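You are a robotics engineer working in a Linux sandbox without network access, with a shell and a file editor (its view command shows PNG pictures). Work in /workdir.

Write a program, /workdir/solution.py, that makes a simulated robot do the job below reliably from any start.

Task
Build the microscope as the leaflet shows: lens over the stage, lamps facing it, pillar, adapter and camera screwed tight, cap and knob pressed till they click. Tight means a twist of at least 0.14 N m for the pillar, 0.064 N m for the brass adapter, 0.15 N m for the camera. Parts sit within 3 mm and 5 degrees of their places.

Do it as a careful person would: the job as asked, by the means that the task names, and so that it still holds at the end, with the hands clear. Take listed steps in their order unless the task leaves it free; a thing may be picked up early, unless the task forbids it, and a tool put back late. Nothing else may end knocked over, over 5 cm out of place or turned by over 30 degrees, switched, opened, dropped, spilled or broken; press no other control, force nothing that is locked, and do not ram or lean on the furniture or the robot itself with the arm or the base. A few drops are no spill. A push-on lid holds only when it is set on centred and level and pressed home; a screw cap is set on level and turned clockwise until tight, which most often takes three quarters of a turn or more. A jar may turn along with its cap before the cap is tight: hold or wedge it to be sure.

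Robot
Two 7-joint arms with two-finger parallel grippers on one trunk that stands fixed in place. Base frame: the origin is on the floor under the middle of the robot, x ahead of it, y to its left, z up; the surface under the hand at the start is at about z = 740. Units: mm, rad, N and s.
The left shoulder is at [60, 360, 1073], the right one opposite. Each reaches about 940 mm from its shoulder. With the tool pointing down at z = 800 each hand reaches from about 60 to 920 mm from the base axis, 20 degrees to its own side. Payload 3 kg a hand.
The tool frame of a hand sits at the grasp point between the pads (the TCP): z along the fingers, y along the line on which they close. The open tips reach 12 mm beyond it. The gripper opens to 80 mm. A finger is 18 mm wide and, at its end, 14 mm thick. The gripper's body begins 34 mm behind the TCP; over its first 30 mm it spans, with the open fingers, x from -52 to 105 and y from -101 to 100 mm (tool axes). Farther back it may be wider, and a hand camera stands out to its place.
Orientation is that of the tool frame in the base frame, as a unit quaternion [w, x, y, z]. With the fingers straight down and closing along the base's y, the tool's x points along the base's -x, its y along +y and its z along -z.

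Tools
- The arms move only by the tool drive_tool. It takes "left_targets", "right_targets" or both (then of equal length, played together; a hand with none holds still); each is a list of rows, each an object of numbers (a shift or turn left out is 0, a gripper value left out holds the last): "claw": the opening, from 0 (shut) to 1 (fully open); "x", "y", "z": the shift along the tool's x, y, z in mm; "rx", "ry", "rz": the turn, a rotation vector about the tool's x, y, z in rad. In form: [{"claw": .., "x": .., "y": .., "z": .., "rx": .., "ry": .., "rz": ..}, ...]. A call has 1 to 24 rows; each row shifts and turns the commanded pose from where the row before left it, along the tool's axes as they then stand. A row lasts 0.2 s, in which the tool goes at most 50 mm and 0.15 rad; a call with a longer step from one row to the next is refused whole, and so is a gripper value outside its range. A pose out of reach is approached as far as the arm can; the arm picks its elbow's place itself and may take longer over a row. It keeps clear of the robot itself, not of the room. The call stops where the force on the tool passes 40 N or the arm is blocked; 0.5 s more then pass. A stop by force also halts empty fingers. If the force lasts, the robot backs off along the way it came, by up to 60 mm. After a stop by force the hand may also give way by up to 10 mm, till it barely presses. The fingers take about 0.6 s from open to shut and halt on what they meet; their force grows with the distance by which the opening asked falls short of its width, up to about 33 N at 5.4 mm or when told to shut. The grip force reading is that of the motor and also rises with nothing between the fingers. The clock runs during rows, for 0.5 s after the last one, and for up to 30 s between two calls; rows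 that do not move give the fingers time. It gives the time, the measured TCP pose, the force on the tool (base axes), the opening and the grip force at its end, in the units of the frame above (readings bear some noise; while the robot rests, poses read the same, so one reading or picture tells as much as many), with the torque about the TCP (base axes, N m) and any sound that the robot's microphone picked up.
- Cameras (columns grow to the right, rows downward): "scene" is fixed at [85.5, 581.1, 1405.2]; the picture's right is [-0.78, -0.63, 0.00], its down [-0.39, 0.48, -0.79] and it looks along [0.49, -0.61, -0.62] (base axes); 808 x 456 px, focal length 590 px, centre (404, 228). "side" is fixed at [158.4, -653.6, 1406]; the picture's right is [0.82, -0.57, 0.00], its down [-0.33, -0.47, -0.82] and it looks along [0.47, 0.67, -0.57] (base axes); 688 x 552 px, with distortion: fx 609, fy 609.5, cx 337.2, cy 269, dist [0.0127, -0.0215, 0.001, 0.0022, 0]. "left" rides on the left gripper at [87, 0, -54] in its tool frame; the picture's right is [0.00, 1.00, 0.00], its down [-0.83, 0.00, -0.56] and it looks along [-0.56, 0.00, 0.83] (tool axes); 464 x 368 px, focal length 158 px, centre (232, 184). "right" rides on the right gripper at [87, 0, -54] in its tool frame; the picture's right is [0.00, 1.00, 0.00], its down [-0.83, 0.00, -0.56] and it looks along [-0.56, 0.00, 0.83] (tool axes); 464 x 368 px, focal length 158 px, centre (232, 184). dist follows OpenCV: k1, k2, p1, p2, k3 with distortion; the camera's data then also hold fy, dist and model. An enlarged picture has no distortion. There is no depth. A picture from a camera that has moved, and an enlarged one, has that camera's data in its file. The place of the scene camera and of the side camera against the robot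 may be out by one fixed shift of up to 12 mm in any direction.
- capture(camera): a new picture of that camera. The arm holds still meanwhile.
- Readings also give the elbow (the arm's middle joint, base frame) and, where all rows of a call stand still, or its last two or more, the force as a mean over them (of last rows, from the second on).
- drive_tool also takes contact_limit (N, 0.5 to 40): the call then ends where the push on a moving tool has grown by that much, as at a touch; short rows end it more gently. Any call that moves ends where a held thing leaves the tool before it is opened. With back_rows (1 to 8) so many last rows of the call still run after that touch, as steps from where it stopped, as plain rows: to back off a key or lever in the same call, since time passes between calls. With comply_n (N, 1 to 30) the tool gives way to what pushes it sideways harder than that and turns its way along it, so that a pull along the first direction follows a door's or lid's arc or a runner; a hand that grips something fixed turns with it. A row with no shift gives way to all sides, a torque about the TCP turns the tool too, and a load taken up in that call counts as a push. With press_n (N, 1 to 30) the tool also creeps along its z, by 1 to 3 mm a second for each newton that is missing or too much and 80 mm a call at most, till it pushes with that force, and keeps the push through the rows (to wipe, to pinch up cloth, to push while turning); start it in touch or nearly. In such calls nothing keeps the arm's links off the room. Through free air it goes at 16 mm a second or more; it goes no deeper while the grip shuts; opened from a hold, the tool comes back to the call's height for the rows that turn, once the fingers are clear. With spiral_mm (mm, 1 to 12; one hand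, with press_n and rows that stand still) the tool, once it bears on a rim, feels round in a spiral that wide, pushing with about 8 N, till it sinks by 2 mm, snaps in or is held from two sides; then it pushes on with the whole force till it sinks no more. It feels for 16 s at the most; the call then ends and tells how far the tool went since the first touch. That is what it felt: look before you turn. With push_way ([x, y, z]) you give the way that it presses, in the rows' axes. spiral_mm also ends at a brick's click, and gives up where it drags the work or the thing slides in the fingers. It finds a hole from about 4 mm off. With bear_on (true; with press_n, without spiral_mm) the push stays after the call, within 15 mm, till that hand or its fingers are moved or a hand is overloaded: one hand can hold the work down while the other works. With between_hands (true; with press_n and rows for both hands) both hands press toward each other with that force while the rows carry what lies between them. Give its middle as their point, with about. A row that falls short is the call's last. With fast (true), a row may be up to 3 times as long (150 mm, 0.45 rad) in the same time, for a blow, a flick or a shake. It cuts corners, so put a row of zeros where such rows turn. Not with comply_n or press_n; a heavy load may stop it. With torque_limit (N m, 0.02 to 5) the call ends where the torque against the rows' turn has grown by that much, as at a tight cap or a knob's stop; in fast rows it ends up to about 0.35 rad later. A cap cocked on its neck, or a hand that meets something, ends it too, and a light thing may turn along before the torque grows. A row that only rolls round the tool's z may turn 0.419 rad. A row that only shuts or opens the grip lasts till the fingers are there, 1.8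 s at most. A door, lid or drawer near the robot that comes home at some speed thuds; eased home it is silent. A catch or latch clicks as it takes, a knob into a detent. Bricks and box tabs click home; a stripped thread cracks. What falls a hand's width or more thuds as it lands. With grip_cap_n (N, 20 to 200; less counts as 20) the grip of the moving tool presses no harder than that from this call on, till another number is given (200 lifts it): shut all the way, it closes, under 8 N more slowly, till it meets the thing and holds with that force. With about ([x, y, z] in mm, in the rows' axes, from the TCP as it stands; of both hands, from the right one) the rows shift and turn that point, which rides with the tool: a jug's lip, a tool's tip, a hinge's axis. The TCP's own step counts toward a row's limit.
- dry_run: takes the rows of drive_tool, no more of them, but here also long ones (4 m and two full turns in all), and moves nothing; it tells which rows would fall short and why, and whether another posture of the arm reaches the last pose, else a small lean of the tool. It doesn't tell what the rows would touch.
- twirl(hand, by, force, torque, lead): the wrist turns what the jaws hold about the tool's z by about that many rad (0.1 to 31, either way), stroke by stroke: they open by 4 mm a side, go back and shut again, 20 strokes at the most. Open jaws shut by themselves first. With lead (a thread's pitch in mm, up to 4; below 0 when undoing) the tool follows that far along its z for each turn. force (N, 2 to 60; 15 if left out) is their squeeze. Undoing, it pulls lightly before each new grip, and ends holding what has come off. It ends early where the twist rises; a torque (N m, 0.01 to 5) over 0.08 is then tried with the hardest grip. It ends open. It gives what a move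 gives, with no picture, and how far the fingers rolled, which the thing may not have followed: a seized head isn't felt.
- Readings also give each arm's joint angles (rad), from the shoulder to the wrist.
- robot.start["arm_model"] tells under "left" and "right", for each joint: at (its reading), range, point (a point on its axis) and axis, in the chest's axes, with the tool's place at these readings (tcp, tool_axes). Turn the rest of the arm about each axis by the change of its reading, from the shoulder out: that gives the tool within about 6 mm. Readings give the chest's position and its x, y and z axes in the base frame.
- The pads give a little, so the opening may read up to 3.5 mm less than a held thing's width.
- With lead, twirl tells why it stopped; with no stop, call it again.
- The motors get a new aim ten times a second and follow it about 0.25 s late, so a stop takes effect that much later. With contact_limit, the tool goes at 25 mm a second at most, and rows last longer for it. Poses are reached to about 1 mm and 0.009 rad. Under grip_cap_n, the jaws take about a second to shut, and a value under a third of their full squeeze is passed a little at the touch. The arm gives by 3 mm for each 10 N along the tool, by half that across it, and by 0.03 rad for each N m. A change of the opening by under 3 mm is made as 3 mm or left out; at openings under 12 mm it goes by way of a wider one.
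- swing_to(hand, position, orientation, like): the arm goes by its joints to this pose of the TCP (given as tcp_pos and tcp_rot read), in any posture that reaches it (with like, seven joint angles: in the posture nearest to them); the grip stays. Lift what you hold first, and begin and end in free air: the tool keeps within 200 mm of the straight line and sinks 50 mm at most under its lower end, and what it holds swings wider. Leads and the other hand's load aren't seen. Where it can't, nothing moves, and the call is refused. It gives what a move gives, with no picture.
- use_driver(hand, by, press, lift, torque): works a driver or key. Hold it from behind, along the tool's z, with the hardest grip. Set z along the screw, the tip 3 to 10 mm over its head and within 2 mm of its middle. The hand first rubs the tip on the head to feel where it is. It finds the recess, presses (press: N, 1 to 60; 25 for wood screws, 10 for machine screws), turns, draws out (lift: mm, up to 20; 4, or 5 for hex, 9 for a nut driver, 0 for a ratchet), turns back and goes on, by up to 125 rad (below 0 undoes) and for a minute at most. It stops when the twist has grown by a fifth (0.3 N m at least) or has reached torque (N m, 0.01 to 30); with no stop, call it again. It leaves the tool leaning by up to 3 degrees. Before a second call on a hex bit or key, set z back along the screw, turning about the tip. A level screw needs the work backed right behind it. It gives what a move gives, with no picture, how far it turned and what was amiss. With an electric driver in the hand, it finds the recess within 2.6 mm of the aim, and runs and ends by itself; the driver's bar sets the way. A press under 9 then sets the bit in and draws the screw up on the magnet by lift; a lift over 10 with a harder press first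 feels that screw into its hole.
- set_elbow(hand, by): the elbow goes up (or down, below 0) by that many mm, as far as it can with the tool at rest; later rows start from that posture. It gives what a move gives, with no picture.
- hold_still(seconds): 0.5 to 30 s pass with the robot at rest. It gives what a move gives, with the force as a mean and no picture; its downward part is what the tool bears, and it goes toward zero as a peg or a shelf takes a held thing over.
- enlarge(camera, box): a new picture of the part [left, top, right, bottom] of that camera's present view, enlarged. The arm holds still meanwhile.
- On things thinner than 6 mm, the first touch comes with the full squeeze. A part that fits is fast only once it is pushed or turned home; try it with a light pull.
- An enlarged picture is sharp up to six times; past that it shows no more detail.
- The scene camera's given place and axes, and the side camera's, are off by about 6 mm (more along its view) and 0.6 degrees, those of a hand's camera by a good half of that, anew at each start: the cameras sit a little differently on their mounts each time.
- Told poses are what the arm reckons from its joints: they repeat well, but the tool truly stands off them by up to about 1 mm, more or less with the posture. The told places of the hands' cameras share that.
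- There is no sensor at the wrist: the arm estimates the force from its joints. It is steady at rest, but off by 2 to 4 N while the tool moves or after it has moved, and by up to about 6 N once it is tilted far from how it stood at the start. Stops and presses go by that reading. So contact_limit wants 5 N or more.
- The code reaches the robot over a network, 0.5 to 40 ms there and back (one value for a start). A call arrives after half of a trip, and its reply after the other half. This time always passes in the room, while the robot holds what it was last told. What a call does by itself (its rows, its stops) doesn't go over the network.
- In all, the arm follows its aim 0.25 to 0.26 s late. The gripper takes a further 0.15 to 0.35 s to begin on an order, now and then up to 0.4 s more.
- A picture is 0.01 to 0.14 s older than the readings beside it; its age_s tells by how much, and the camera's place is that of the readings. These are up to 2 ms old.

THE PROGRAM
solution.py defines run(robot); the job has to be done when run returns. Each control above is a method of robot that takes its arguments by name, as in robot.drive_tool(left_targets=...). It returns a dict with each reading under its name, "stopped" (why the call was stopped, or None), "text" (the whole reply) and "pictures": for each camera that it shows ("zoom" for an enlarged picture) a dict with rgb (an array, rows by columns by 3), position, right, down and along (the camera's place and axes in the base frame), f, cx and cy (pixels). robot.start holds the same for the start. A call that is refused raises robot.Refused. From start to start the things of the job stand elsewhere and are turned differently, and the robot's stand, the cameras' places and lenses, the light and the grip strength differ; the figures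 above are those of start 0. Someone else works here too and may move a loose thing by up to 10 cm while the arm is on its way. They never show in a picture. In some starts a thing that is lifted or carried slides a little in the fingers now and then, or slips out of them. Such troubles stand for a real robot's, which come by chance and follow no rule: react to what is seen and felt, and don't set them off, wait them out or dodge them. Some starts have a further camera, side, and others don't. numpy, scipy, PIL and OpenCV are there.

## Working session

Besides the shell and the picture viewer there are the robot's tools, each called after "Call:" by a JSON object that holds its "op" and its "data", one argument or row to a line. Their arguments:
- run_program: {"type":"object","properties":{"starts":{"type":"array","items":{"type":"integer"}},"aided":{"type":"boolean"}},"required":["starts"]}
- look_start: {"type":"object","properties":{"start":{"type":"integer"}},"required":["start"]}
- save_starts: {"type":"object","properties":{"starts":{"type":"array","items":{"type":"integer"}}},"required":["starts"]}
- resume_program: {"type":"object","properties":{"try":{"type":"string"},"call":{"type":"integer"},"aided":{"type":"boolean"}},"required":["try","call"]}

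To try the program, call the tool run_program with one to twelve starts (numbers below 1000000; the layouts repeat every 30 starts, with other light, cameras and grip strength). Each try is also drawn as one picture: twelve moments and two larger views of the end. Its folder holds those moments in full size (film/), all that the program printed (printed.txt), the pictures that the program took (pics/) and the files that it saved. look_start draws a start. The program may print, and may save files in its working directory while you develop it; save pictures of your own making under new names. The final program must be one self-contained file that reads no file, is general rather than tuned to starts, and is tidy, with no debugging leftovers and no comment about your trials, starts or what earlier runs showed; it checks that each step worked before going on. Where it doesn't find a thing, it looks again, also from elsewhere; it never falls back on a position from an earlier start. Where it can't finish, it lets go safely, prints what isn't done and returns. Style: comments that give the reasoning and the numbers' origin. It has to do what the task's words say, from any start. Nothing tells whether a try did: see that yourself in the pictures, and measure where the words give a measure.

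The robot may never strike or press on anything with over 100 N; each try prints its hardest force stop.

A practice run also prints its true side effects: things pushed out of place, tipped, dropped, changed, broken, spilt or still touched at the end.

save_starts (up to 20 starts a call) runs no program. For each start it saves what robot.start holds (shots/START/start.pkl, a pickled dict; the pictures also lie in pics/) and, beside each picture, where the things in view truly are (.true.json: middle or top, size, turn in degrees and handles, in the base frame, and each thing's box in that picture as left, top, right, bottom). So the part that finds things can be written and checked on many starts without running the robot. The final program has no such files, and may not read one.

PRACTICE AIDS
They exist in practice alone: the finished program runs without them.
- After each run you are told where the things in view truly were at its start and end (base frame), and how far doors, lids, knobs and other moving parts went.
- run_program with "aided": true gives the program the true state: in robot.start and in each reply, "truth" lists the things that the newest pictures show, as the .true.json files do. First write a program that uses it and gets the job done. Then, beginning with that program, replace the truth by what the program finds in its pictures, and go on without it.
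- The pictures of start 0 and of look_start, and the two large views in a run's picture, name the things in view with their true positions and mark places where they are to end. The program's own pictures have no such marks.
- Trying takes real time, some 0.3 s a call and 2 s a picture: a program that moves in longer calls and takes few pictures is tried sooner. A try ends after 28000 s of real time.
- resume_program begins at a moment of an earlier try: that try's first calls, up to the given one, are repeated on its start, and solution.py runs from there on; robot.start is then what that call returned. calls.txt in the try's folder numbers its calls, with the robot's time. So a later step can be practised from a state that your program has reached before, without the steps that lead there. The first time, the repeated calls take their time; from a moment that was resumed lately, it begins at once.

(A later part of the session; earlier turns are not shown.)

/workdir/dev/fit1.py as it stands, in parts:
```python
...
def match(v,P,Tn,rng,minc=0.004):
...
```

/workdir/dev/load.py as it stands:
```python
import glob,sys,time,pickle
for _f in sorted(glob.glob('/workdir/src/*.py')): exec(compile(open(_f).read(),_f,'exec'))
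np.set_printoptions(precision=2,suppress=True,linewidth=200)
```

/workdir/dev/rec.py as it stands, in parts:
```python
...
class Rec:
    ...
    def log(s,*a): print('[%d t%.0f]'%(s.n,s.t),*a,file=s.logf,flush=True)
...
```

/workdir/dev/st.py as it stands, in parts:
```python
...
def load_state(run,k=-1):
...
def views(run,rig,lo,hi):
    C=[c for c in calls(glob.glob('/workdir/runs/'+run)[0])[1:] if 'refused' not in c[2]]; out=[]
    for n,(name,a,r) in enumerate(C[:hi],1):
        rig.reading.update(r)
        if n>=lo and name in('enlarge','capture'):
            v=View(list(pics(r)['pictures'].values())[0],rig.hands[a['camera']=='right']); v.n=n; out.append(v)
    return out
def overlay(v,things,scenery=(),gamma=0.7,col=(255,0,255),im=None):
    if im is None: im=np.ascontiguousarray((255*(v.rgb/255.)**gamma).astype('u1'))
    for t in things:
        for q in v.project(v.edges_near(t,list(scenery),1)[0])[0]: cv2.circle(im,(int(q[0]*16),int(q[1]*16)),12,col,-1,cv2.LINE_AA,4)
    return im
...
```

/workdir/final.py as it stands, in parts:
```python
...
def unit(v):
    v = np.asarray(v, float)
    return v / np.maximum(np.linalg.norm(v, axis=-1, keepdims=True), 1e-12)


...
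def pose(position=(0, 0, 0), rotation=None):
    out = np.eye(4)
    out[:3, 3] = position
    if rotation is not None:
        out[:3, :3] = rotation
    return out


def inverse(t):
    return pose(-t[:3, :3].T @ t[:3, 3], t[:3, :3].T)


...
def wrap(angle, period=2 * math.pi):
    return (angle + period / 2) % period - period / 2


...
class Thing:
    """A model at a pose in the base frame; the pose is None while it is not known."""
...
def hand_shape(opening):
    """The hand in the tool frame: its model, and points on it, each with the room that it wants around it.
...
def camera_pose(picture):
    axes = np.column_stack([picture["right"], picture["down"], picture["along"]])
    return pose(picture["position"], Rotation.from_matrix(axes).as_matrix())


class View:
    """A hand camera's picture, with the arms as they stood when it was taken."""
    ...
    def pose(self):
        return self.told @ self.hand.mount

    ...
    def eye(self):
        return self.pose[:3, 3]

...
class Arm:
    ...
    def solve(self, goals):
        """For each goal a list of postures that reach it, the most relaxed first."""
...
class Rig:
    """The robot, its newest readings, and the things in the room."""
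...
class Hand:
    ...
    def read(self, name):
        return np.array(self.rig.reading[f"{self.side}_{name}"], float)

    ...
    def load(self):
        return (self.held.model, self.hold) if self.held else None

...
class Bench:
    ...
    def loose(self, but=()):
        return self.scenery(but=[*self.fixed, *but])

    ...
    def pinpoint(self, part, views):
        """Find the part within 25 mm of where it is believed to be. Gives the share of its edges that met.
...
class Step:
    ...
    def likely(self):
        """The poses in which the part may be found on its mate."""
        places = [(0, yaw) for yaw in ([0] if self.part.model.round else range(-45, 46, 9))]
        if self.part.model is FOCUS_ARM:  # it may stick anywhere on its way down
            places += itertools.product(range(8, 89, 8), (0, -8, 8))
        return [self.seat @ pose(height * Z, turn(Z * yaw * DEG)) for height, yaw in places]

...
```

```bash
cd /workdir; ls runs/058_start329 | head; cat runs/058_start329/printed.txt | head -40; cat dev/st.py | head -80; python3 - <<'E'
from PIL import Image
import glob
ids=[430,433,553,556,677,680,391,394,445,449,454,468]
ims=[]
for i in ids:
    f=glob.glob(f'runs/058_start329/pics/{i:03d}_*.png')
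    print(i,f)
    if f: ims.append(Image.open(f[0]).convert('RGB').resize((464,368)))
W=Image.new('RGB',(464*4,368*3))
for k,im in enumerate(ims): W.paste(im,((k%4)*464,(k//4)*368))
W.save('/tmp/m.png')
E
```

```text
calls.txt
film
film.png
pics
printed.txt
solution.py
The disc is 0.6 mm aside, 1.1 mm above and 0.3 degrees off its seat.
The lamp is 0.6 mm aside, 0.7 mm above and 0.6 degrees off its seat.
The lamp is 0.5 mm aside, -0.1 mm above and 0.6 degrees off its seat.
The knob is 0.7 mm aside, 0.5 mm above and 1.0 degrees off its seat.
Trouble: the pillar slipped out of the left hand.
Trouble: the pillar does not go in.
Trouble: the pillar does not go in.
Trouble: the pillar does not go in.
Trouble: the pillar does not go in.
Trouble: the pillar does not go in.
Trouble: the pillar does not go in.
Trouble: the pillar does not go in.
Trouble: the pillar does not go in.
Not done: pillar, sleeve, focus arm, cap, lens, adapter, camera.
"""offline: rebuild a bench from a saved state.  rig,B,steps=load_state('030_start32',k)"""
import sys; sys.path.insert(0,'/workdir/dev'); exec(open('/workdir/dev/load.py').read())
from rec import *
from mont import mont
import collections
def desc(k): t=k.at@k.grip.tool; return '%s tilt%d z%.0f lean%.0f yaw%.0f o%.0f c%.1f'%(k.hand.side[0],k.grip.tilt,k.grip.tool[2,3],np.degrees(angle_between(t[:3,2],-Z)),np.degrees(heading(t[:3,1]))-90,k.opening-k.grip.width,k.cost)
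def load_state(run,k=-1):
    d=glob.glob('/workdir/runs/'+run)[0]; fs=sorted(glob.glob(d+'/state_*.pkl')); f=fs[k] if abs(k)<50 else [x for x in fs if int(x[-8:-4])<=k][-1]; st=pickle.load(open(f,'rb'))
    with open(d+'/calls.pkl','rb') as h: rig=Rig(Fake(pickle.load(h)[2]))
    B=Bench(rig)
    for t,(n,p,m,a,fx) in zip(B.fixed[:4]+B.parts,st['things']):
        t.pose,t.margin,t.astray=p,m,a
        if fx and t not in B.fixed: B.fixed.append(t)
    for h,(m,c,l,w) in zip(rig.hands,st['hands']): h.mount,h.cast=m,c
    steps=leaflet_steps(B)
    for s,i in zip(steps,st['order']): s.part=B.parts[i]
    return rig,B,steps
def views(run,rig,lo,hi):
    C=[c for c in calls(glob.glob('/workdir/runs/'+run)[0])[1:] if 'refused' not in c[2]]; out=[]
    for n,(name,a,r) in enumerate(C[:hi],1):
        rig.reading.update(r)
        if n>=lo and name in('enlarge','capture'):
            v=View(list(pics(r)['pictures'].values())[0],rig.hands[a['camera']=='right']); v.n=n; out.append(v)
    return out
def overlay(v,things,scenery=(),gamma=0.7,col=(255,0,255),im=None):
    if im is None: im=np.ascontiguousarray((255*(v.rgb/255.)**gamma).astype('u1'))
    for t in things:
        for q in v.project(v.edges_near(t,list(scenery),1)[0])[0]: cv2.circle(im,(int(q[0]*16),int(q[1]*16)),12,col,-1,cv2.LINE_AA,4)
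    return im
def why(hand,part,at,grip,lift=True):
    tool=at@grip.tool; things=hand.rig.known(but=[part]); o=min(80,grip.width+8)
    for tag,w in(('room',o),('shut',grip.width)):
        r={t.name:hand.room([tool],[t],w)[0] for t in things}; n=min(r,key=r.get)
        if r[n]<LEAST_ROOM: return '%s %s %.1f'%(tag,n.replace(' ','_'),r[n])
    qs=hand.arm.solve([tool])[0]
    if not qs: return 'ik'
    r={t.name:hand.arm_room(qs[:1],[t])[0] for t in things}; n=min(r,key=r.get)
    if r[n]<0: return 'arm %s %.0f'%(n,r[n])
    wp=things+[Thing('',part.model,at)]
    if not(hand.way_out(tool,qs[0],-tool[:3,2],wp,o) or hand.way_out(tool,qs[0],Z,wp,o)): return 'empty'
    if not hand.way_out(tool,qs[0],Z,things,grip.width,(part.model,inverse(grip.tool))): return 'loaded'
    return 'ok'
def whys(hand,part,sel=lambda g:True):
    return dict(collections.Counter(' '.join(why(hand,part,t,g).split()[:2]) for t in twins(part.model,part.pose) for g in grips(part.model) if sel(g) and (t@g.tool)[2,2]<-math.cos(STEEPEST)))
430 ['runs/058_start329/pics/430_zoom.png']
433 ['runs/058_start329/pics/433_zoom.png']
553 ['runs/058_start329/pics/553_zoom.png']
556 ['runs/058_start329/pics/556_zoom.png']
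677 ['runs/058_start329/pics/677_zoom.png']
680 ['runs/058_start329/pics/680_zoom.png']
391 ['runs/058_start329/pics/391_zoom.png']
394 ['runs/058_start329/pics/394_zoom.png']
445 ['runs/058_start329/pics/445_zoom.png']
449 ['runs/058_start329/pics/449_zoom.png']
454 ['runs/058_start329/pics/454_zoom.png']
468 ['runs/058_start329/pics/468_zoom.png']
```

View /tmp/m.png

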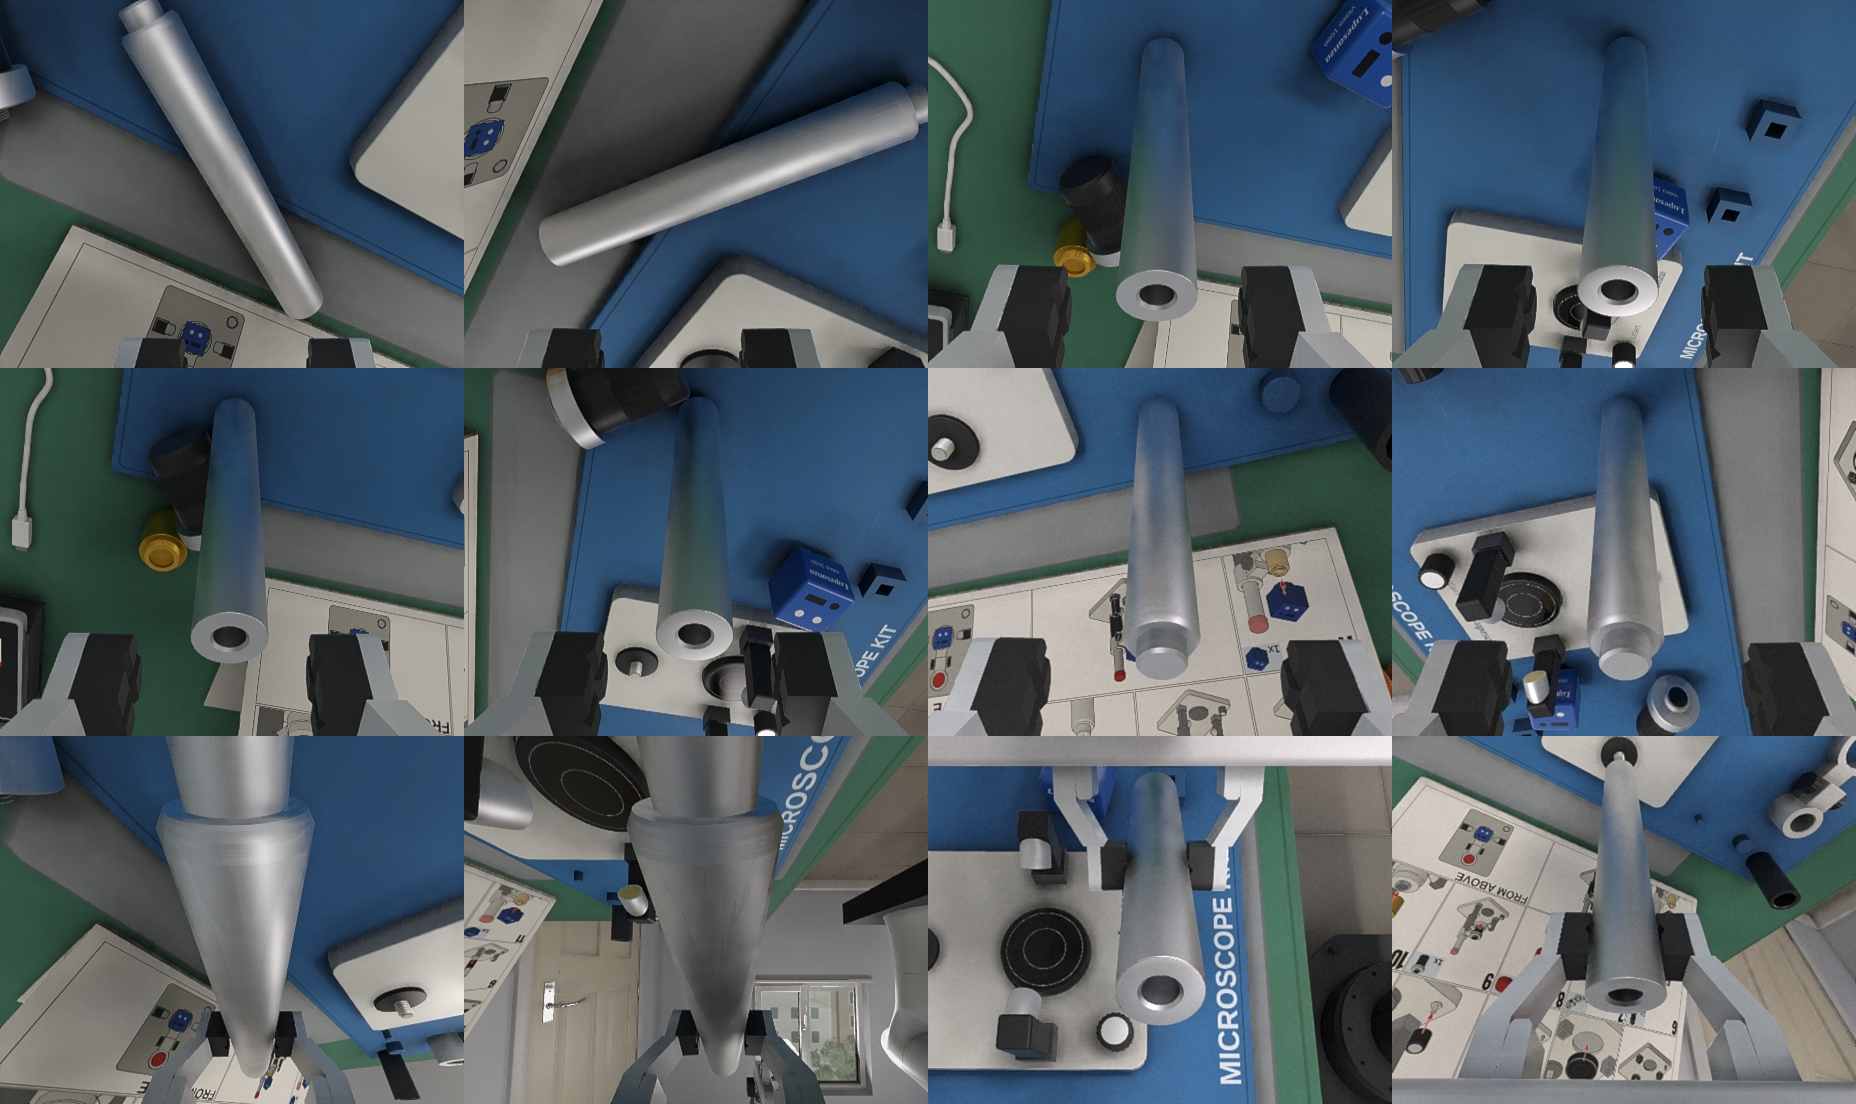

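```bash
cd /workdir; cat dev/wrap.py | head -120; grep -l "pillar slipped" runs/0[3-5]*/log.txt runs/0[3-5]*/printed.txt 2>/dev/null | sort -u | head -40; ls runs/056_start605 | head -30; cat runs/058_start329/pics/430_zoom.json; sed -n 1,128p src/b_solids.py
```

```text
"""development wrapper: logs and records a run of the program in src"""
import sys; sys.path.insert(0,'/workdir/dev')
exec(open('/workdir/dev/load.py').read())
from rec import Rec
import traceback
_run=run; G=globals(); S={}
def desc(k): t=k.at@k.grip.tool; return '%s tilt%d z%.0f lean%.0f yaw%.0f o%.0f c%.1f'%(k.hand.side[0],k.grip.tilt,k.grip.tool[2,3],np.degrees(angle_between(t[:3,2],-Z)),np.degrees(heading(t[:3,1]))-90,k.opening-k.grip.width,k.cost)
def show(a):
    if isinstance(a,Dock): return desc(a)
    if isinstance(a,Step): a=a.part
    if isinstance(a,Thing): return a.name+(' None' if a.pose is None else ' %s t%.0f'%(a.middle.round(1),np.degrees(angle_between(a.pose[:3,2],Z))))
    if isinstance(a,Hand): return a.side[0]
    if isinstance(a,(bool,int,float,np.bool_,np.floating)): return '%.2f'%a
    return ''
def traced(name,after=False):
    f=G[name]
    def g(*a,**k):
        if not after: S['R'].log(name,*filter(None,map(show,a)))
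        r=f(*a,**k)
        if after: S['R'].log(name,*filter(None,map(show,a)),'->',show(r))
        return r
    G[name]=g
for n in 'take put_down hand_over insert screw regrip search_bench search_around lay_aside centre_lens drag make_room survey'.split():
    if n in G: traced(n)
for n in 'locate lower'.split(): traced(n,True)
def delta(a,b,m):
    return '%s %s'%((apply(b,m.middle)-apply(a,m.middle)).round(1),np.degrees(turn_vector(b[:3,:3]@a[:3,:3].T)).round(1))
def moved(name,pick):
    f=G[name]
    def g(*a,**k):
        t=pick(a); p=t.pose; r=f(*a,**k); S['R'].log('   ~',name,t.name,delta(p,t.pose,t.model),'%.2f'%S.get('share',0)); return r
    G[name]=g
_fit=fit_edges
def fit_edges(*a,**k):
    r=_fit(*a,**k); S['share']=r[0]; return r
_ms=measure_swing
def measure_swing(B,h):
    _ms(B,h); S['R'].log('   ~ swing %.1f mm'%(swing_of(B)*90))
_bf=Bench.best_fit
def best_fit(*a,**k):
    S['share']=r=_bf(*a,**k); return r
Bench.best_fit=best_fit
_push=push
def push(hand,axis,force):
    _push(hand,axis,force); S['R'].log('   push',hand.read('mean force').round(),hand.pose[:3,3].round(1))
moved('glance',lambda a:a[2]); moved('sight_rider',lambda a:a[2]); moved('check_hold',lambda a:a[1].held)
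_refit=Bench.refit
def refit(B,t,v,**k):
    p=t.pose; _refit(B,t,v,**k); S['R'].log('   ~ refit',t.name,delta(p,t.pose,t.model),'%.2f'%S.get('share',0))
Bench.refit=refit
_order=Hand._order
def order(s,control,aim,**k):
    try: return _order(s,control,aim,**k)
    finally:
        st=s.rig.reading.get('stopped'); heard=re.search(r'heard:[^\n|]*',s.rig.reading.get('text',''))
        if st or heard or 'press_n' in k: S['R'].log('   !',s.side[0],s.pose[:3,3].round(1),'F',s.read('wrist_force').round(),'w%.1f'%s.width,(st or '')[:70],heard.group(0) if heard else '')
Hand._order=order
def true_rel(tag,hand=None):
    R=S['R']
    if not R.start.get('truth'): return
    y={}
    for cam in ['scene']+([hand.side] if hand else ['left','right']):
        t=R.capture(camera=cam)['truth']; t=t['things'] if isinstance(t,dict) else t
        y.update({x['name']:x.get('yaw') for x in t})
    w=lambda a,b:'%.0f'%((y.get(a,np.nan)-y.get(b,np.nan)+180)%360-180)
    R.log('TRUE',tag,'pil',w('pillar','microscope foot'),'ada',w('brass adapter','zoom lens'),'cam',w('camera','brass adapter'),'foot',y.get('microscope foot'))
_screw=screw
def screw(B,h,step):
    true_rel('before '+step.part.name,h); _screw(B,h,step); true_rel('after  '+step.part.name,h)
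_again=tighten_again
def tighten_again(B,step):
    S['R'].log('===== again'); true_rel('before again'); _again(B,step); true_rel('after  again')
_build=build_in
def build_in(bench,step,attempt):
    S['bench']=bench
    pickle.dump(state(bench),open('state_%04d.pkl'%S['R'].n,'wb')); S['R'].log('=====',step.part.name,'cpu%.0f'%(time.process_time()-S['R'].cpu)); _build(bench,step,attempt)
def state(B):
    return dict(things=[(t.name,t.pose,t.margin,t.astray,t in B.fixed) for t in B.fixed[:4]+B.parts],hands=[(h.mount,h.cast,h.lens,{k:v for k,v in h.wide.items()}) for h in B.rig.hands],arm=B.rig.reading['arm_model'],order=[B.parts.index(s.part) for s in S['steps']],fast=[(s.fast,s.turned) for s in S['steps']])
def restore(B,st):
    for t,(n,p,m,a,f) in zip(B.fixed[:4]+B.parts,st['things']):
        t.pose,t.margin,t.astray=p,m,a
        if f and t not in B.fixed: B.fixed.append(t)
    for h,(m,c,l,w) in zip(B.rig.hands,st['hands']): h.mount,h.cast,h.lens,h.wide=m,c,l,w
_steps=leaflet_steps
def leaflet_steps(B):
    S['steps']=_steps(B); return list(S['steps'])
def run(robot):
    R=S['R']=Rec(robot); G['print']=R.log
    try: _run(R)
    except Exception: R.log(traceback.format_exc())
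    true_rel('end')
    R.log('end cpu%.0f'%(time.process_time()-R.cpu))

def resume(robot,folder,n,upto=None):
    """go on from a saved state"""
    import types
    st=pickle.load(open('/workdir/runs/%s/state_%04d.pkl'%(folder,n),'rb'))
    with open('/workdir/runs/%s/calls.pkl'%folder,'rb') as h: first=pickle.load(h)[2]
    start={**first,**robot.start}; start['arm_model']=first['arm_model']
    from rec import pics
    start['pictures']=pics(first)['pictures']
    class P:
        Refused=robot.Refused
        def __getattr__(s,k): return getattr(robot,k)
    p=P(); p.start=start
    R=S['R']=Rec(p); G['print']=R.log
    try:
        B=Bench(Rig(R)); restore(B,st); steps=leaflet_steps(B)
        for s,i in zip(steps,st['order']): s.part=B.parts[i]; s.fast=s.part in B.fixed
        for s,(f,t) in zip(steps,st.get('fast',[])): s.fast,s.turned=f,t
        for s in [s for s in steps[:upto] if s.part not in B.fixed]:
            if not persist(B,steps,functools.partial(build_in,B,s)): break
        if not upto:
            persist(B,steps,lambda _:tighten_again(B,steps[4].part),tries=3)
            for s in steps:
                if s.part.model in (LAMP,CAMERA): persist(B,steps,functools.partial(build_in,B,s))
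        persist(B,steps,lambda _:[h.park() for h in B.rig.hands])
    except Exception: R.log(traceback.format_exc())
    true_rel('end'); R.log('end')

runs/040_start140/printed.txt
runs/044_start161/log.txt
runs/048_start266/log.txt
runs/048_start270/log.txt
runs/056_start605/log.txt
runs/058_start329/printed.txt
calls.pkl
calls.txt
film
film.png
log.txt
pics
printed.txt
solution.py
state_0094.pkl
state_0134.pkl
state_0197.pkl
state_0266.pkl
state_0346.pkl
state_0365.pkl
state_0591.pkl
state_0637.pkl
state_0689.pkl
state_0737.pkl
state_0783.pkl
state_0837.pkl
state_1128.pkl
state_1442.pkl
state_1460.pkl
state_1521.pkl
state_1530.pkl
state_1540.pkl
truth.txt
{"position": [646.5, -123.5, 934.0], "right": [-0.4979, 0.8673, 0.0009], "down": [0.7177, 0.4115, 0.5617], "along": [0.4867, 0.2803, -0.8274], "f": 413.0, "cx": 260.7, "cy": 216.6, "age_s": 0.034}# ----------------------------------------------------------------------------
# Solids. One description of each part serves the picture search (coloured
# surface points), the fine fit (edges) and the clearance checks (distance).
# ----------------------------------------------------------------------------

SKIN = 0.25  # solids are shrunk by this for sight lines, so that they don't hide their own edges
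HOUSING = 20.0  # sight lines end this far from the camera, outside its own housing


def slab(origin, ray, low, high):
    """Stretch of each ray (0 at the origin, 1 at its end) between two parallel planes."""
    ray = np.where(np.abs(ray) < 1e-9, 1e-9, ray)
    a, b = (low - origin) / ray, (high - origin) / ray
    return np.minimum(a, b), np.maximum(a, b)


def greatest(v):
    """Of the three coordinates; many times faster than max along so short an axis."""
    return np.maximum(np.maximum(v[..., 0], v[..., 1]), v[..., 2])


def circle(count):
    a = (np.arange(count) + 0.5) * 2 * math.pi / count
    return np.stack([np.cos(a), np.sin(a), 0 * a], 1)


def midpoints(low, high, step):
    count = max(1, round((high - low) / step))
    return low + (np.arange(count) + 0.5) * (high - low) / count


def ticks(low, high, step):
    return np.linspace(low, high, math.ceil((high - low) / step) + 1)


def edge_rows(point, tangent, normal_a, normal_b, fillet):
    """Edge samples as rows: point, tangent, the two faces' normals, fillet radius.

    Of a rounded edge the fillet's centre line is kept, from which the outline
    follows for any direction of view.
    """
    point, tangent, normal_a, normal_b = np.broadcast_arrays(point, tangent, normal_a, normal_b)
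    return np.column_stack([point - fillet * (normal_a + normal_b), tangent, normal_a, normal_b,
                            np.full(len(point), float(fillet))])


class Cylinder:
    """A cylinder along its frame's z; with a bore, a tube."""

    def __init__(self, diameter, z0, z1, colour, bore=0.0, fillet=0.0, frame=None):
        self.r, self.z0, self.z1, self.bore = diameter / 2, z0, z1, bore / 2
        self.colour, self.fillet = colour, fillet
        self.frame = np.eye(4) if frame is None else frame
        self.back = inverse(self.frame)

    def edges(self, eye, step):
        rows = []
        for radius, side, fillet in ((self.r, 1, self.fillet), (self.bore, -1, 0.0)):
            if radius:
                out = circle(max(16, round(2 * math.pi * round(radius) / step)))
                for z, face in ((self.z0, -Z), (self.z1, Z)):
                    rows.append(edge_rows(out * radius + z * Z, np.cross(Z, out), side * out, face, fillet))
        reach = math.hypot(eye[0], eye[1])
        if reach > self.r * 1.05:
            z = midpoints(0, 1, step / max(1, round(self.z1 - self.z0)))
            z = self.z0 + self.fillet + z * (self.z1 - self.z0 - 2 * self.fillet)
            for side in (1, -1):
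                a = heading(eye) + side * math.acos(self.r / reach)
                out = np.array([math.cos(a), math.sin(a), 0])
                lean = 0.01 * unit([eye[0], eye[1], 0])
                rows.append(edge_rows(out * self.r + z[:, None] * Z, Z, out + lean, out - lean, 0.0))
        return np.vstack(rows)

    def entry(self, origin, ray):
        """Where along each ray (0 to 1) it enters the solid; infinite where it doesn't."""
        t0, t1 = slab(origin[:, 2], ray[:, 2], self.z0 + SKIN, self.z1 - SKIN)
        o, d = origin[:, :2], ray[:, :2]
        a = np.maximum((d * d).sum(1), 1e-9)
        b = (o * d).sum(1) / a
        radius = self.r - SKIN - 0.3 * self.fillet
        root = b * b - ((o * o).sum(1) - radius ** 2) / a
        half = np.sqrt(np.maximum(root, 0))
        t0 = np.maximum(np.maximum(t0, -b - half), 0)
        t1 = np.minimum(np.minimum(t1, -b + half), 1)
        hit = (root > 0) & (t1 > t0)
        if self.bore:
            widest = np.maximum(np.linalg.norm(o + t0[:, None] * d, axis=1),
                                np.linalg.norm(o + t1[:, None] * d, axis=1))
            hit &= widest > self.bore + SKIN
        return np.where(hit, t0, np.inf)

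    def distance(self, p):
        radial = np.hypot(p[..., 0], p[..., 1])
        a = np.maximum(radial - self.r, self.bore - radial) if self.bore else radial - self.r
        b = np.maximum(self.z0 - p[..., 2], p[..., 2] - self.z1)
        return np.hypot(np.maximum(a, 0), np.maximum(b, 0)) + np.minimum(np.maximum(a, b), 0)

    def surface(self, step):
        """Patches as (points, normals, area of each, colour)."""
        out = circle(max(8, round(2 * math.pi * self.r / step)))
        z = midpoints(self.z0, self.z1, step)
        side = (out[None] * self.r + z[:, None, None] * Z).reshape(-1, 3)
        patches = [(side, np.tile(out, (len(z), 1)),
                    2 * math.pi * self.r * (self.z1 - self.z0) / len(side), self.colour)]
        ring = np.vstack([circle(max(4, round(2 * math.pi * r / step))) * r
                          for r in midpoints(self.bore, self.r, step)])
        area = math.pi * (self.r ** 2 - self.bore ** 2) / len(ring)
        for z, face in ((self.z0, -Z), (self.z1, Z)):
            patches.append((ring + z * Z, np.tile(face, (len(ring), 1)), area, self.colour))
        return patches

    def shell(self, step):
        """Points on the surface, the rims among them."""
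        out = circle(max(8, round(2 * math.pi * self.r / step)))
        return (out[None] * self.r + ticks(self.z0, self.z1, step)[:, None, None] * Z).reshape(-1, 3)


class Box:
    """A box given by its spans; with a hole, a square tube along z."""

    def __init__(self, xs, ys, zs, colour, fillet=0.0, hole=0.0, corner=0.0, frame=None):
        spans = np.array([xs, ys, zs], float)
        self.half = (spans[:, 1] - spans[:, 0]) / 2
        self.colour, self.fillet, self.hole, self.corner = colour, fillet, hole / 2, corner
        self.frame = (np.eye(4) if frame is None else frame) @ pose(spans.mean(1))
        self.back = inverse(self.frame)

    def edges(self, eye, step):
```

```bash
cd /workdir; cat dev/rec.py | head -60; cat > solution.py <<'E'
exec(open('/workdir/dev/wrap.py').read())
_call=Rig.call
class Enough(Exception): pass
def call(s,*a,**k):
    if S['R'].n>800: raise Enough()
    return _call(s,*a,**k)
Rig.call=call
E
```

```text
"""recording proxy and replay (development only)"""
import pickle,cv2,numpy as np,time
class Rec:
    def __init__(s,robot,quiet=False):
        s.r=robot; s.start=robot.start; s.Refused=robot.Refused; s.f=open('calls.pkl','wb'); s.n=0; s.put('start',{},robot.start); s.logf=open('log.txt','w'); s.t=0; s.cpu=time.process_time()
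    def put(s,name,args,rep):
        r=dict(rep)
        if 'pictures' in r:
            keep=r['pictures'] if name in('enlarge','capture','start') else {}
            r['pictures']={k:{**v,'rgb':cv2.imencode('.png',v['rgb'])[1]} for k,v in keep.items()}
        pickle.dump((name,args,r),s.f); s.f.flush()
    def log(s,*a): print('[%d t%.0f]'%(s.n,s.t),*a,file=s.logf,flush=True)
    def __getattr__(s,name):
        def f(**k):
            try: rep=getattr(s.r,name)(**k)
            except s.Refused as x:
                s.put(name,k,{'refused':str(x)}); s.log('REFUSED',name,str(x)[:200]); raise
            s.n+=1; s.t=rep.get('time',s.t); s.put(name,k,rep)
            if rep.get('truth') and name in('enlarge','capture'):
                t=rep['truth']; t=t['things'] if isinstance(t,dict) else t
                with open('truth.txt','a') as h: print(s.n,{x['name']:x.get('yaw') for x in t if any(w in x['name'] for w in('lens','adapter','camera','pillar','foot','base'))},file=h)
            return rep
        return f
def calls(d):
    out=[]
    with open(d+'/calls.pkl','rb') as f:
        while True:
            try: c=pickle.load(f)
            except EOFError: break
            out.append(c)
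    return out
def pics(r):
    for p in r.get('pictures',{}).values():
        if p['rgb'].ndim<3: p['rgb']=cv2.imdecode(p['rgb'],1)
    return r
class Fake:
    class Refused(Exception): pass
    def __init__(s,start): s.start=pics(start)
```

Call:
{"op": "run_program", "data": {
  "starts": [329]
}}

```text
start 329: the program ran to its end; ended at 1152 s after 802 calls; force stops 0; side effects: none; picture: runs/059_start329/film.png
truly, at the start (base frame, mm): stage disc middle [493.0, 175.0, 761.0], turned -90.0 degrees; lamp middle [441.0, -112.0, 757.0], turned 95.0 degrees; lamp middle [724.0, -291.0, 770.0], turned -177.0 degrees; height sleeve middle [707.0, 289.0, 783.0], turned 103.0 degrees; focus arm middle [579.0, 250.0, 765.0], turned -90.0 degrees; zoom lens middle [790.0, 88.0, 773.0], turned 128.0 degrees; dimmer knob middle [547.0, 338.0, 756.0], turned -142.0 degrees; pillar middle [693.0, 165.0, 837.0], turned -90.0 degrees; pillar cap middle [438.0, -244.0, 753.0], turned -138.0 degrees; brass adapter middle [787.0, -227.0, 758.0], turned -8.0 degrees; camera middle [562.0, -95.0, 771.0], turned 167.0 degrees; white charging lead middle [717.0, -360.0, 742.0]; microscope foot middle [608.0, 35.0, 764.0], turned -90.0 degrees; small flat plug middle [816.0, -334.0, 744.0], turned -90.0 degrees; microscope work board middle [593.0, 35.0, 751.0], turned -90.0 degrees; wide plug middle [817.0, -386.0, 744.0], turned -90.0 degrees
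truly, at the end (base frame, mm): stage disc middle [584.0, 40.0, 765.0], turned -45.0 degrees; lamp middle [585.0, 92.0, 796.0], turned -91.0 degrees; lamp middle [582.0, -13.0, 796.0], turned 89.0 degrees; height sleeve middle [673.0, 38.0, 803.0], turned 90.0 degrees; focus arm middle [625.0, 39.0, 854.0], turned -92.0 degrees; zoom lens middle [677.0, -149.0, 784.0], turned -116.0 degrees; dimmer knob middle [537.0, 94.0, 775.0], turned 22.0 degrees; pillar middle [673.0, 37.0, 857.0], turned -11.0 degrees; pillar cap middle [673.0, 37.0, 945.0], turned -110.0 degrees; brass adapter middle [787.0, -227.0, 758.0], turned -8.0 degrees; camera middle [563.0, -94.0, 771.0], turned 167.0 degrees; microscope foot middle [611.0, 39.0, 764.0], turned -91.0 degrees; microscope work board middle [593.0, 36.0, 751.0], turned -90.0 degrees; white charging lead middle [717.0, -360.0, 742.0]; small flat plug middle [816.0, -334.0, 744.0], turned -90.0 degrees; wide plug middle [817.0, -386.0, 744.0], turned -90.0 degrees
```

```bash
cd /workdir; cp final.py solution.py; grep -n "pillar" runs/059_start329/log.txt | cut -c1-150 | head -30; sed -n 1,100p src/e_arm.py | grep -n "def \|class "; sed -n 1,140p src/f_hand.py; sed -n 425,436p runs/058_start329/calls.txt | cut -c1-250
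```

```text
65:[326 t455] ===== pillar cpu69
66:[335 t471] locate pillar [693.2 165.8 837.6] t0 -> 
67:[335 t471] take pillar [693.2 165.8 837.6] t0 l tilt0 z156 lean0 yaw-0 o14 c0.0
68:[340 t479]    ~ glance pillar [ 0.1  0.1 -0. ] [ 0. -0.  0.] 0.87
69:[347 t488]    ~ check_hold pillar [0.5 0.1 0.5] [-0.2 -0.2 -0. ] 0.74
70:[347 t488] insert l pillar [693.1 166.2 869.3] t0
71:[350 t491]    ~ check_hold pillar [-0.4  0.4 -0.4] [-0.   0.3  0.1] 0.76
72:[354 t495]    ~ check_hold pillar [1.3 1.6 0.2] [ 0.1 -0.   0.6] 0.82
76:[358 t504] lower l pillar [673.2  37.7 863.7] t0 6.00 -> 1.00
77:[358 t504] screw l pillar [673.2  37.7 863.7] t0
90:[550 t808] The pillar is 0.1 mm aside, -0.2 mm above and 0.1 degrees off its seat.
99:[577 t845]    ~ refit pillar [-0.5 -0.4 -0. ] [-0.  0.  0.] 0.70
101:[595 t874]    ~ refit pillar [-0.3  0.1 -0.1] [-0. -0.  0.] 0.84
111:[622 t910]    ~ refit pillar [0. 0. 0.] [0. 0. 0.] 0.00
116:[647 t946]    ~ refit pillar [0.1 0.4 0.1] [-0. -0.  0.] 0.76
130:[697 t1026]    ~ refit pillar [-0.2 -0.2 -0. ] [ 0. -0.  0.] 0.76
141:[760 t1092]    ~ refit pillar [ 0.1 -0.3  0. ] [ 0.  0. -0.] 0.85
144:[776 t1112]    ~ refit pillar [ 0.2 -0.1 -0. ] [ 0.  0. -0.] 0.86
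11:class Arm:
12:    def __init__(self, model, chest, sign):
22:    def forward(self, q):
35:    def _step(self, q, goals, pull):
46:    def solve(self, goals):
71:    def strain(self, q):
77:    def follow(self, q, goals):
91:    def links(self, q):
# ----------------------------------------------------------------------------
# Moving the arms. The robot keeps clear of itself only, so each move is checked
# here against all that is known to stand in the room.
# ----------------------------------------------------------------------------

FREE_AIR = 25.0  # room kept around a swinging hand, whose path is known only roughly
HORIZON = 60.0   # room beyond this is not told apart
ROW_SHIFT, ROW_TURN, ROWS = 40.0, 0.14, 24  # just under what drive_tool takes
PARKING = {"left": (400, 500, 1150), "right": (400, -500, 1150)}  # out of the other hand's way and view
# The robot's platform with its mast and the two arms' bases.
TRUNK = Model([Box((-200, 190), (-520, 520), (0, 745), BLACK), Cylinder(90, 740, 1800, BLACK, frame=pose((-50, 0, 0)))]
              + [Cylinder(190, 740, 1000, LIGHT, frame=pose((60, y, 0))) for y in (360, -360)])


class Trouble(Exception):
    """Something went wrong that a new look and a new try may mend."""


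class Refusal(Trouble):
    """The robot would not take a call, and nothing has moved."""


class Bump(Trouble):
    """The robot ended a move because the force on the tool passed its limit."""


class Rig:
    """The robot, its newest readings, and the things in the room."""

    def __init__(self, robot):
        self.robot, self.reading = robot, dict(robot.start)
        self.random = np.random.default_rng(0)
        self.clicks = 0
        self.things = [Thing("trunk", TRUNK, np.eye(4))]
        self.hands = left, right = Hand(self, "left"), Hand(self, "right")
        left.other, right.other = right, left

    def call(self, control, **arguments):
        try:
            reply = getattr(self.robot, control)(**arguments)
        except self.robot.Refused as reason:
            raise Refusal(f"{control} was refused: {reason}") from None
        self.reading.update(reply)
        self.clicks += bool(re.search(r"heard:.*(snap|click)", reply["text"]))
        for hand in self.hands:
            if hand.held:
                hand.held.pose = hand.pose @ hand.hold
        return reply

    def rest(self, seconds=0.6):
        """The arms settle within about a second of a move's last row."""
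        self.call("hold_still", seconds=seconds)

    def known(self, but=()):
        return [thing for thing in self.things if thing.pose is not None and not thing.astray and thing not in but]


def room_left(points, wanted, tools, things):
    """For each tool pose, the least gap between the things and points that ride with the tool."""
    tools = np.asarray(tools)
    middle = (points.min(0) + points.max(0)) / 2
    reach = np.linalg.norm(points - middle, axis=1).max() + HORIZON
    middles = tools[:, :3, :3] @ middle + tools[:, :3, 3]
    room = np.full(len(tools), HORIZON)
    for thing in things:
        near = (thing.distance(middles, 0) < reach) & (room > -10)
        if near.any():
            placed = points @ tools[near, :3, :3].transpose(0, 2, 1) + tools[near, None, :3, 3]
            room[near] = np.minimum(room[near], (thing.distance(placed, HORIZON) - wanted).min(1))
    return room


class Hand:
    """One arm with its gripper, its camera, and what it holds."""

    def __init__(self, rig, side):
        self.rig, self.side, self.sign, self.other = rig, side, 1 if side == "left" else -1, None
        chest = pose(rig.reading["chest position"], np.transpose(rig.reading["chest axes"]))
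        self.arm = Arm(rig.reading["arm_model"][side], chest, self.sign)
        self.aim = self.pose              # the commanded pose, from which rows start
        self.wide = rig.reading["pictures"][side]                # the camera's data, not enlarged
        self.lens = inverse(self.pose) @ camera_pose(self.wide)  # its told pose in the tool frame
        self.mount = np.eye(4)            # its true pose in the told one
        self.cast = np.array([0, 0, 5.1])  # its colour cast and exposure, as MATERIALS counts them
        self.held = self.hold = None      # the thing in the fingers, and its pose in the tool frame
        self.dock = None                  # where and how it was taken
        self.mishaps = []                 # tool poses at which taking or placing a thing has failed
        self.leaning = False              # the last move had the arm touch something

    def read(self, name):
        return np.array(self.rig.reading[f"{self.side}_{name}"], float)

    @property
    def pose(self):
        return pose(self.read("tcp_pos"), Rotation.from_quat(np.roll(self.read("tcp_rot"), -1)).as_matrix())

    @property
    def posture(self):
        return self.read("joint angles")

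    @property
    def width(self):
        return float(self.read("width"))

    # ---- Room

    def body(self, tool=None, posture=None, opening=None):
        """The hand and the arm as things, as they stand or as they would."""
        _, (points,), (axes,) = self.arm.forward((self.posture if posture is None else posture)[None])
        shoulder, elbow, wrist, flange = points[[0, 3, 4, 6]]
        links = [Cylinder(2 * radius, -0.7 * radius, np.linalg.norm(b - a) + 0.7 * radius, LIGHT,
                          frame=pose(a, shortest_turn(Z, b - a)))
                 for a, b, radius in ((shoulder, elbow, 80), (elbow, wrist, 80), (wrist, flange, 60),
                                      (wrist, wrist - 90 * self.sign * axes[5], 58))]
        shape = hand_shape(round(self.width if opening is None else opening))[0]
        return [Thing("hand", shape, self.pose if tool is None else tool), Thing("arm", Model(links), np.eye(4))]

    def obstacles(self):
        return self.rig.known(but=[self.held]) + self.other.body()

    def room(self, tools, things, opening=None, load=None):
        """The room left at each pose for the hand, and for a load given as (model, pose in the tool frame)."""
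        _, points, wanted = hand_shape(round(self.width if opening is None else opening))
        room = room_left(points, wanted, tools, things)
        if load:
            room = np.minimum(room, room_left(apply(load[1], load[0].shell), 0.0, tools, things))
        return room

    def arm_room(self, postures, things):
        centres, radii = self.arm.links(np.asarray(postures))
        return np.min([(thing.distance(centres, 150) - radii).min(1) for thing in things], axis=0)

    @property
    def load(self):
        return (self.held.model, self.hold) if self.held else None

    def way_out(self, tool, posture, way, things, opening=None, load=None):
        """The straight path from a pose into free air as (poses, postures), or None if it gets tighter on the way."""
        distances = np.r_[0:20:4, 20:330:12]
        path = np.array([shifted(tool, unit(way) * d) for d in distances])
425 592.2 s swing_to
426 593.3 s hold_still
427 593.4 s enlarge
428 594.1 s drive_tool
429 597.1 s drive_tool
430 598.2 s hold_still
431 598.3 s enlarge
432 598.3 s enlarge
433 600.7 s enlarge
434 601.5 s drive_tool
435 602.6 s hold_still
436 602.7 s enlarge
```

```bash
cd /workdir; ls runs/059_start329 | grep state; cat dev/load.py; python3 - <<'E'
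import glob,json,numpy as np
from PIL import Image,ImageDraw
fs=sorted(glob.glob('runs/058_start329/pics/*_zoom.png'),key=lambda f:int(f.split('/')[-1].split('_')[0]))
fs=[f for f in fs if int(f.split('/')[-1].split('_')[0])>=395]
print(len(fs))
fs=fs[:150]
W=Image.new('RGB',(15*128,10*102))
for k,f in enumerate(fs):
    im=Image.open(f).convert('RGB').resize((128,102)); ImageDraw.Draw(im).text((2,2),f.split('/')[-1][:4],fill='yellow'); W.paste(im,((k%15)*128,(k//15)*102))
W.save('/tmp/m.png')
E
for r in 044_start161 048_start266 048_start270 056_start605; do echo $r; grep -E "locate pillar|pillar slipped|pillar does not" runs/$r/log.txt | cut -c1-110; done
```

```text
state_0095.pkl
state_0135.pkl
state_0199.pkl
state_0241.pkl
state_0326.pkl
state_0550.pkl
state_0595.pkl
state_0647.pkl
state_0697.pkl
state_0776.pkl
import glob,sys,time,pickle
for _f in sorted(glob.glob('/workdir/src/*.py')): exec(compile(open(_f).read(),_f,'exec'))
np.set_printoptions(precision=2,suppress=True,linewidth=200)
172
044_start161
[412 t565] locate pillar [743.1 114.7 836.4] t0 -> 
[424 t581] Trouble: the pillar slipped out of the left hand.
[448 t616] locate pillar [728.3 -16.  860.4] t0 -> 
048_start266
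[550 t765] locate pillar [692.2 165.8 836.9] t0 -> 
[563 t784] Trouble: the pillar slipped out of the left hand.
[584 t813] locate pillar [679.3 162.6 767.9] t96 -> 
[682 t901] locate pillar [621.3 175.4 837.1] t0 -> 
048_start270
[364 t494] locate pillar [692.9 115.8 836.4] t0 -> 
[374 t510] Trouble: the pillar slipped out of the left hand.
[402 t548] locate pillar [693.9 134.1 830.9] t13 -> 
056_start605
[355 t523] locate pillar [593.1 214.4 836.9] t0 -> 
[365 t541] Trouble: the pillar slipped out of the left hand.
[388 t570] locate pillar [583.3 202.8 838.9] t10 -> 
```

View /tmp/m.png

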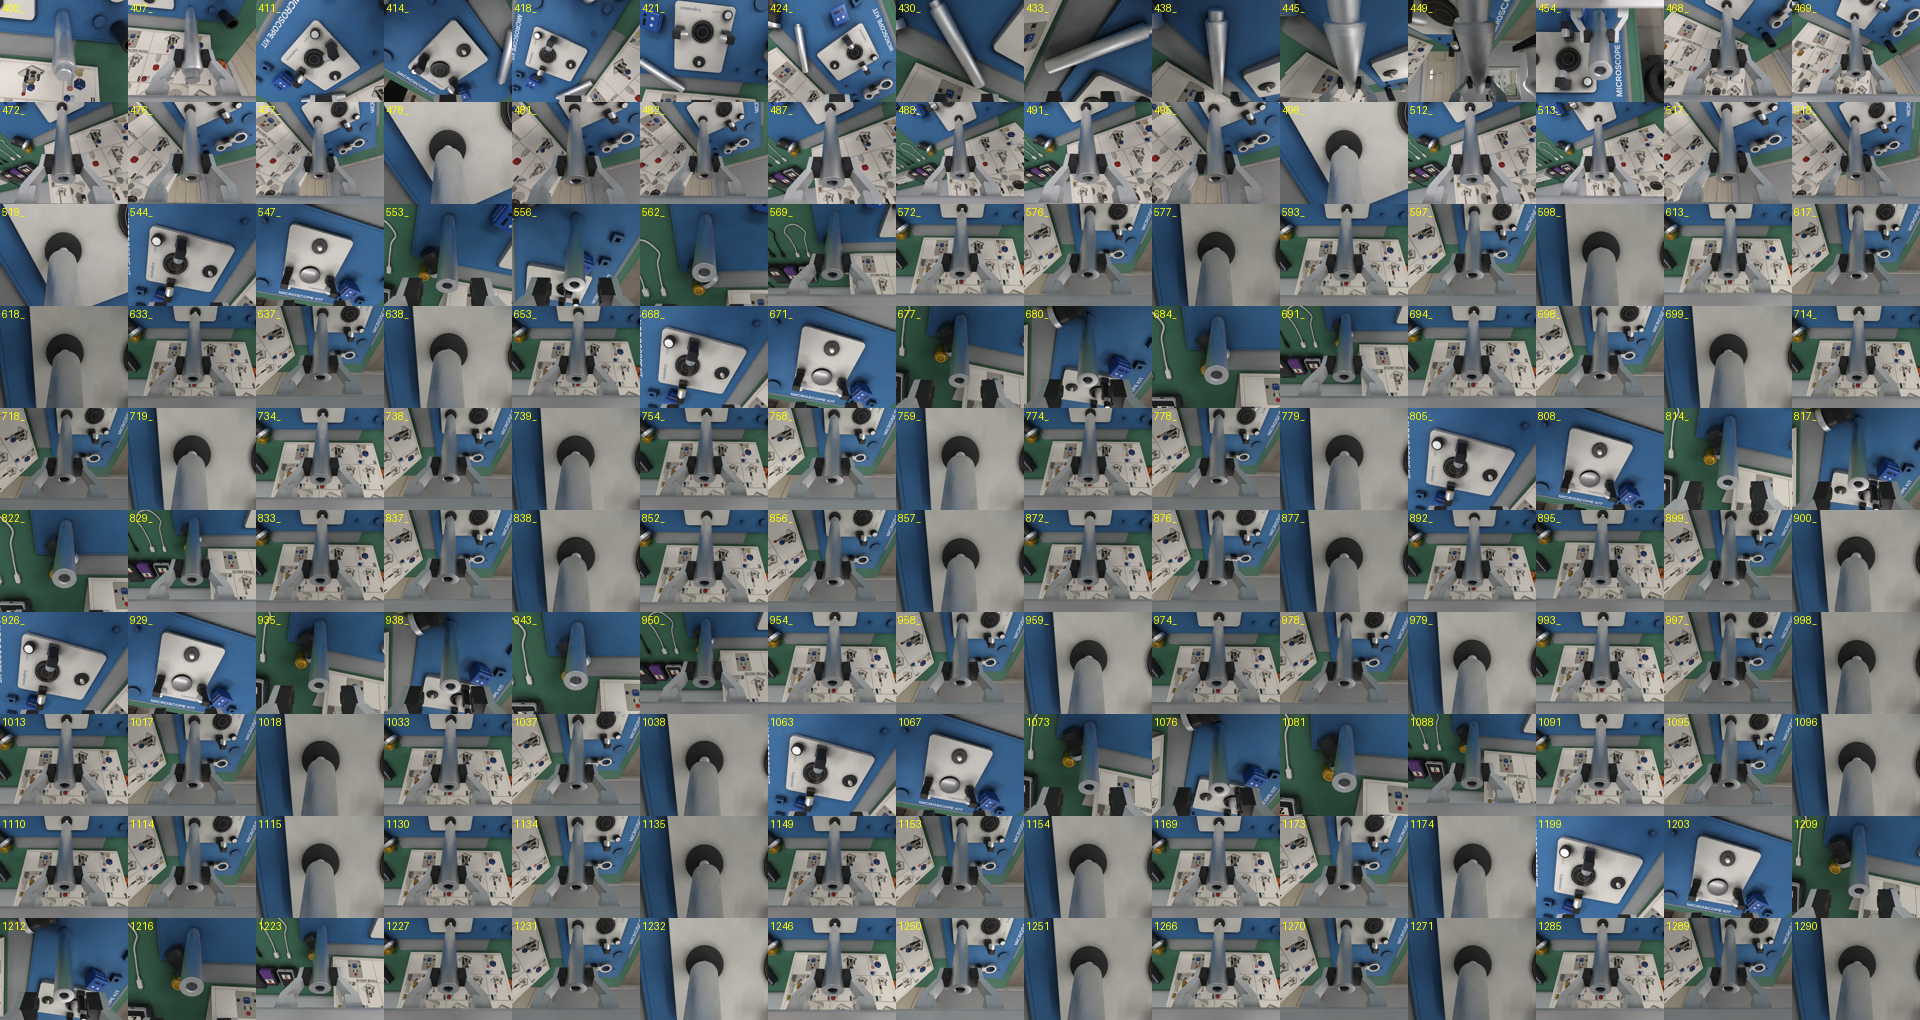

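```bash
cd /workdir; cat > dev/pil_data.py <<'E'
exec(open('/workdir/dev/st.py').read())
import json,re
from PIL import Image
def fake_view(rig,side,n,run='058_start329'):
    f='/workdir/runs/%s/pics/%03d_zoom'%(run,n); p=json.load(open(f+'.json')); p['rgb']=np.array(Image.open(f+'.png').convert('RGB'))
    h=rig.hands[side]; v=View(p,h); v.arms=[Thing('hand',hand_shape(80)[0],camera_pose(p)@inverse(h.lens))]; v.n=n; return v
def stand_at(vs,z):
    # crossing of the two pictures' middle rays
    A=np.zeros((3,3)); b=np.zeros(3)
    for v in vs:
        d=v.pose[:3,:3]@unit(np.r_[(v.size/2-v.centre)/v.f,1]); P=np.eye(3)-np.outer(d,d); A+=P; b+=P@v.eye
    return np.linalg.solve(A,b)
def failed():
    rig,B,steps=load_state('059_start329',326); part=steps[4].part
    for t in B.loose(): t.pose=None
    for pair in [(430,433),(553,556),(677,680),(814,817),(935,938),(1073,1076),(1209,1212)]:
        vs=[fake_view(rig,1,n) for n in pair]
        yield 'f%d'%pair[0],B,part,vs
def logged(pattern):
    for d in sorted(glob.glob('/workdir/runs/'+pattern)):
        run=d.split('/')[-1]
        if not glob.glob(d+'/state_*'): continue
        for l in open(d+'/log.txt'):
            m=re.match(r'\[(\d+) t\d+\] locate pillar \[(.*?)\] t(\d+)',l)
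            if m:
                n=int(m.group(1)); rig,B,steps=load_state(run,n); part=steps[4].part
                vs=views(run,rig,n-8,n)[-2:]
                mid=np.array(m.group(2).split(),float); part.pose=pose(mid-89*Z); part.astray=False; part.likely=steps[4].likely()
                yield '%s:%d t%s'%(run,n,m.group(3)),B,part,vs
E
cat > /tmp/t1.py <<'E'
exec(open('/workdir/dev/pil_data.py').read())
ims=[];res={}
for name,B,part,vs in failed():
    c=stand_at(vs,0); 
    if name!='f430': c[2]=837
    else: c[2]=760
    part.pose=pose(c-89*Z); part.likely=[]
    t=time.time(); s=B.pinpoint(part,vs); print(name,c,'%.2f'%s,part.middle,part.pose[:3,2],'%.1fs'%(time.time()-t))
    res[name]=part.pose
    ims+=[overlay(v,[part]) for v in vs]
pickle.dump(res,open('/tmp/failed.pkl','wb'))
W=Image.new('RGB',(464*4,368*2))
for k,im in enumerate(ims[:8]): W.paste(Image.fromarray(im),((k%4)*464,(k//4)*368))
W.save('/tmp/m.png')
E
OMP_NUM_THREADS=1 python3 /tmp/t1.py
```

```text
f430 [741.6  -76.64 760.  ] 0.93 [735.89 -80.26 760.61] [-0.58 -0.81  0.  ] 1.6s
f553 [ 605.16 -203.66  837.  ] 0.82 [ 606.26 -203.62  837.45] [-0.  0. -1.] 1.5s
f677 [ 676.78 -202.38  837.  ] 0.85 [ 677.2  -202.63  837.33] [-0.  0. -1.] 1.4s
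f814 [ 677.69 -203.58  837.  ] 0.77 [ 674.75 -203.87  846.25] [ 0. -0.  1.] 1.4s
f935 [ 678.  -202.9  837. ] 0.77 [ 675.12 -204.76  845.72] [ 0. -0.  1.] 1.4s
f1073 [ 695.25 -202.82  837.  ] 0.80 [ 691.42 -202.41  846.23] [ 0. -0.  1.] 1.4s
f1209 [ 677.78 -202.93  837.  ] 0.89 [ 676.27 -198.94  837.28] [-0.  0. -1.] 1.8s
```

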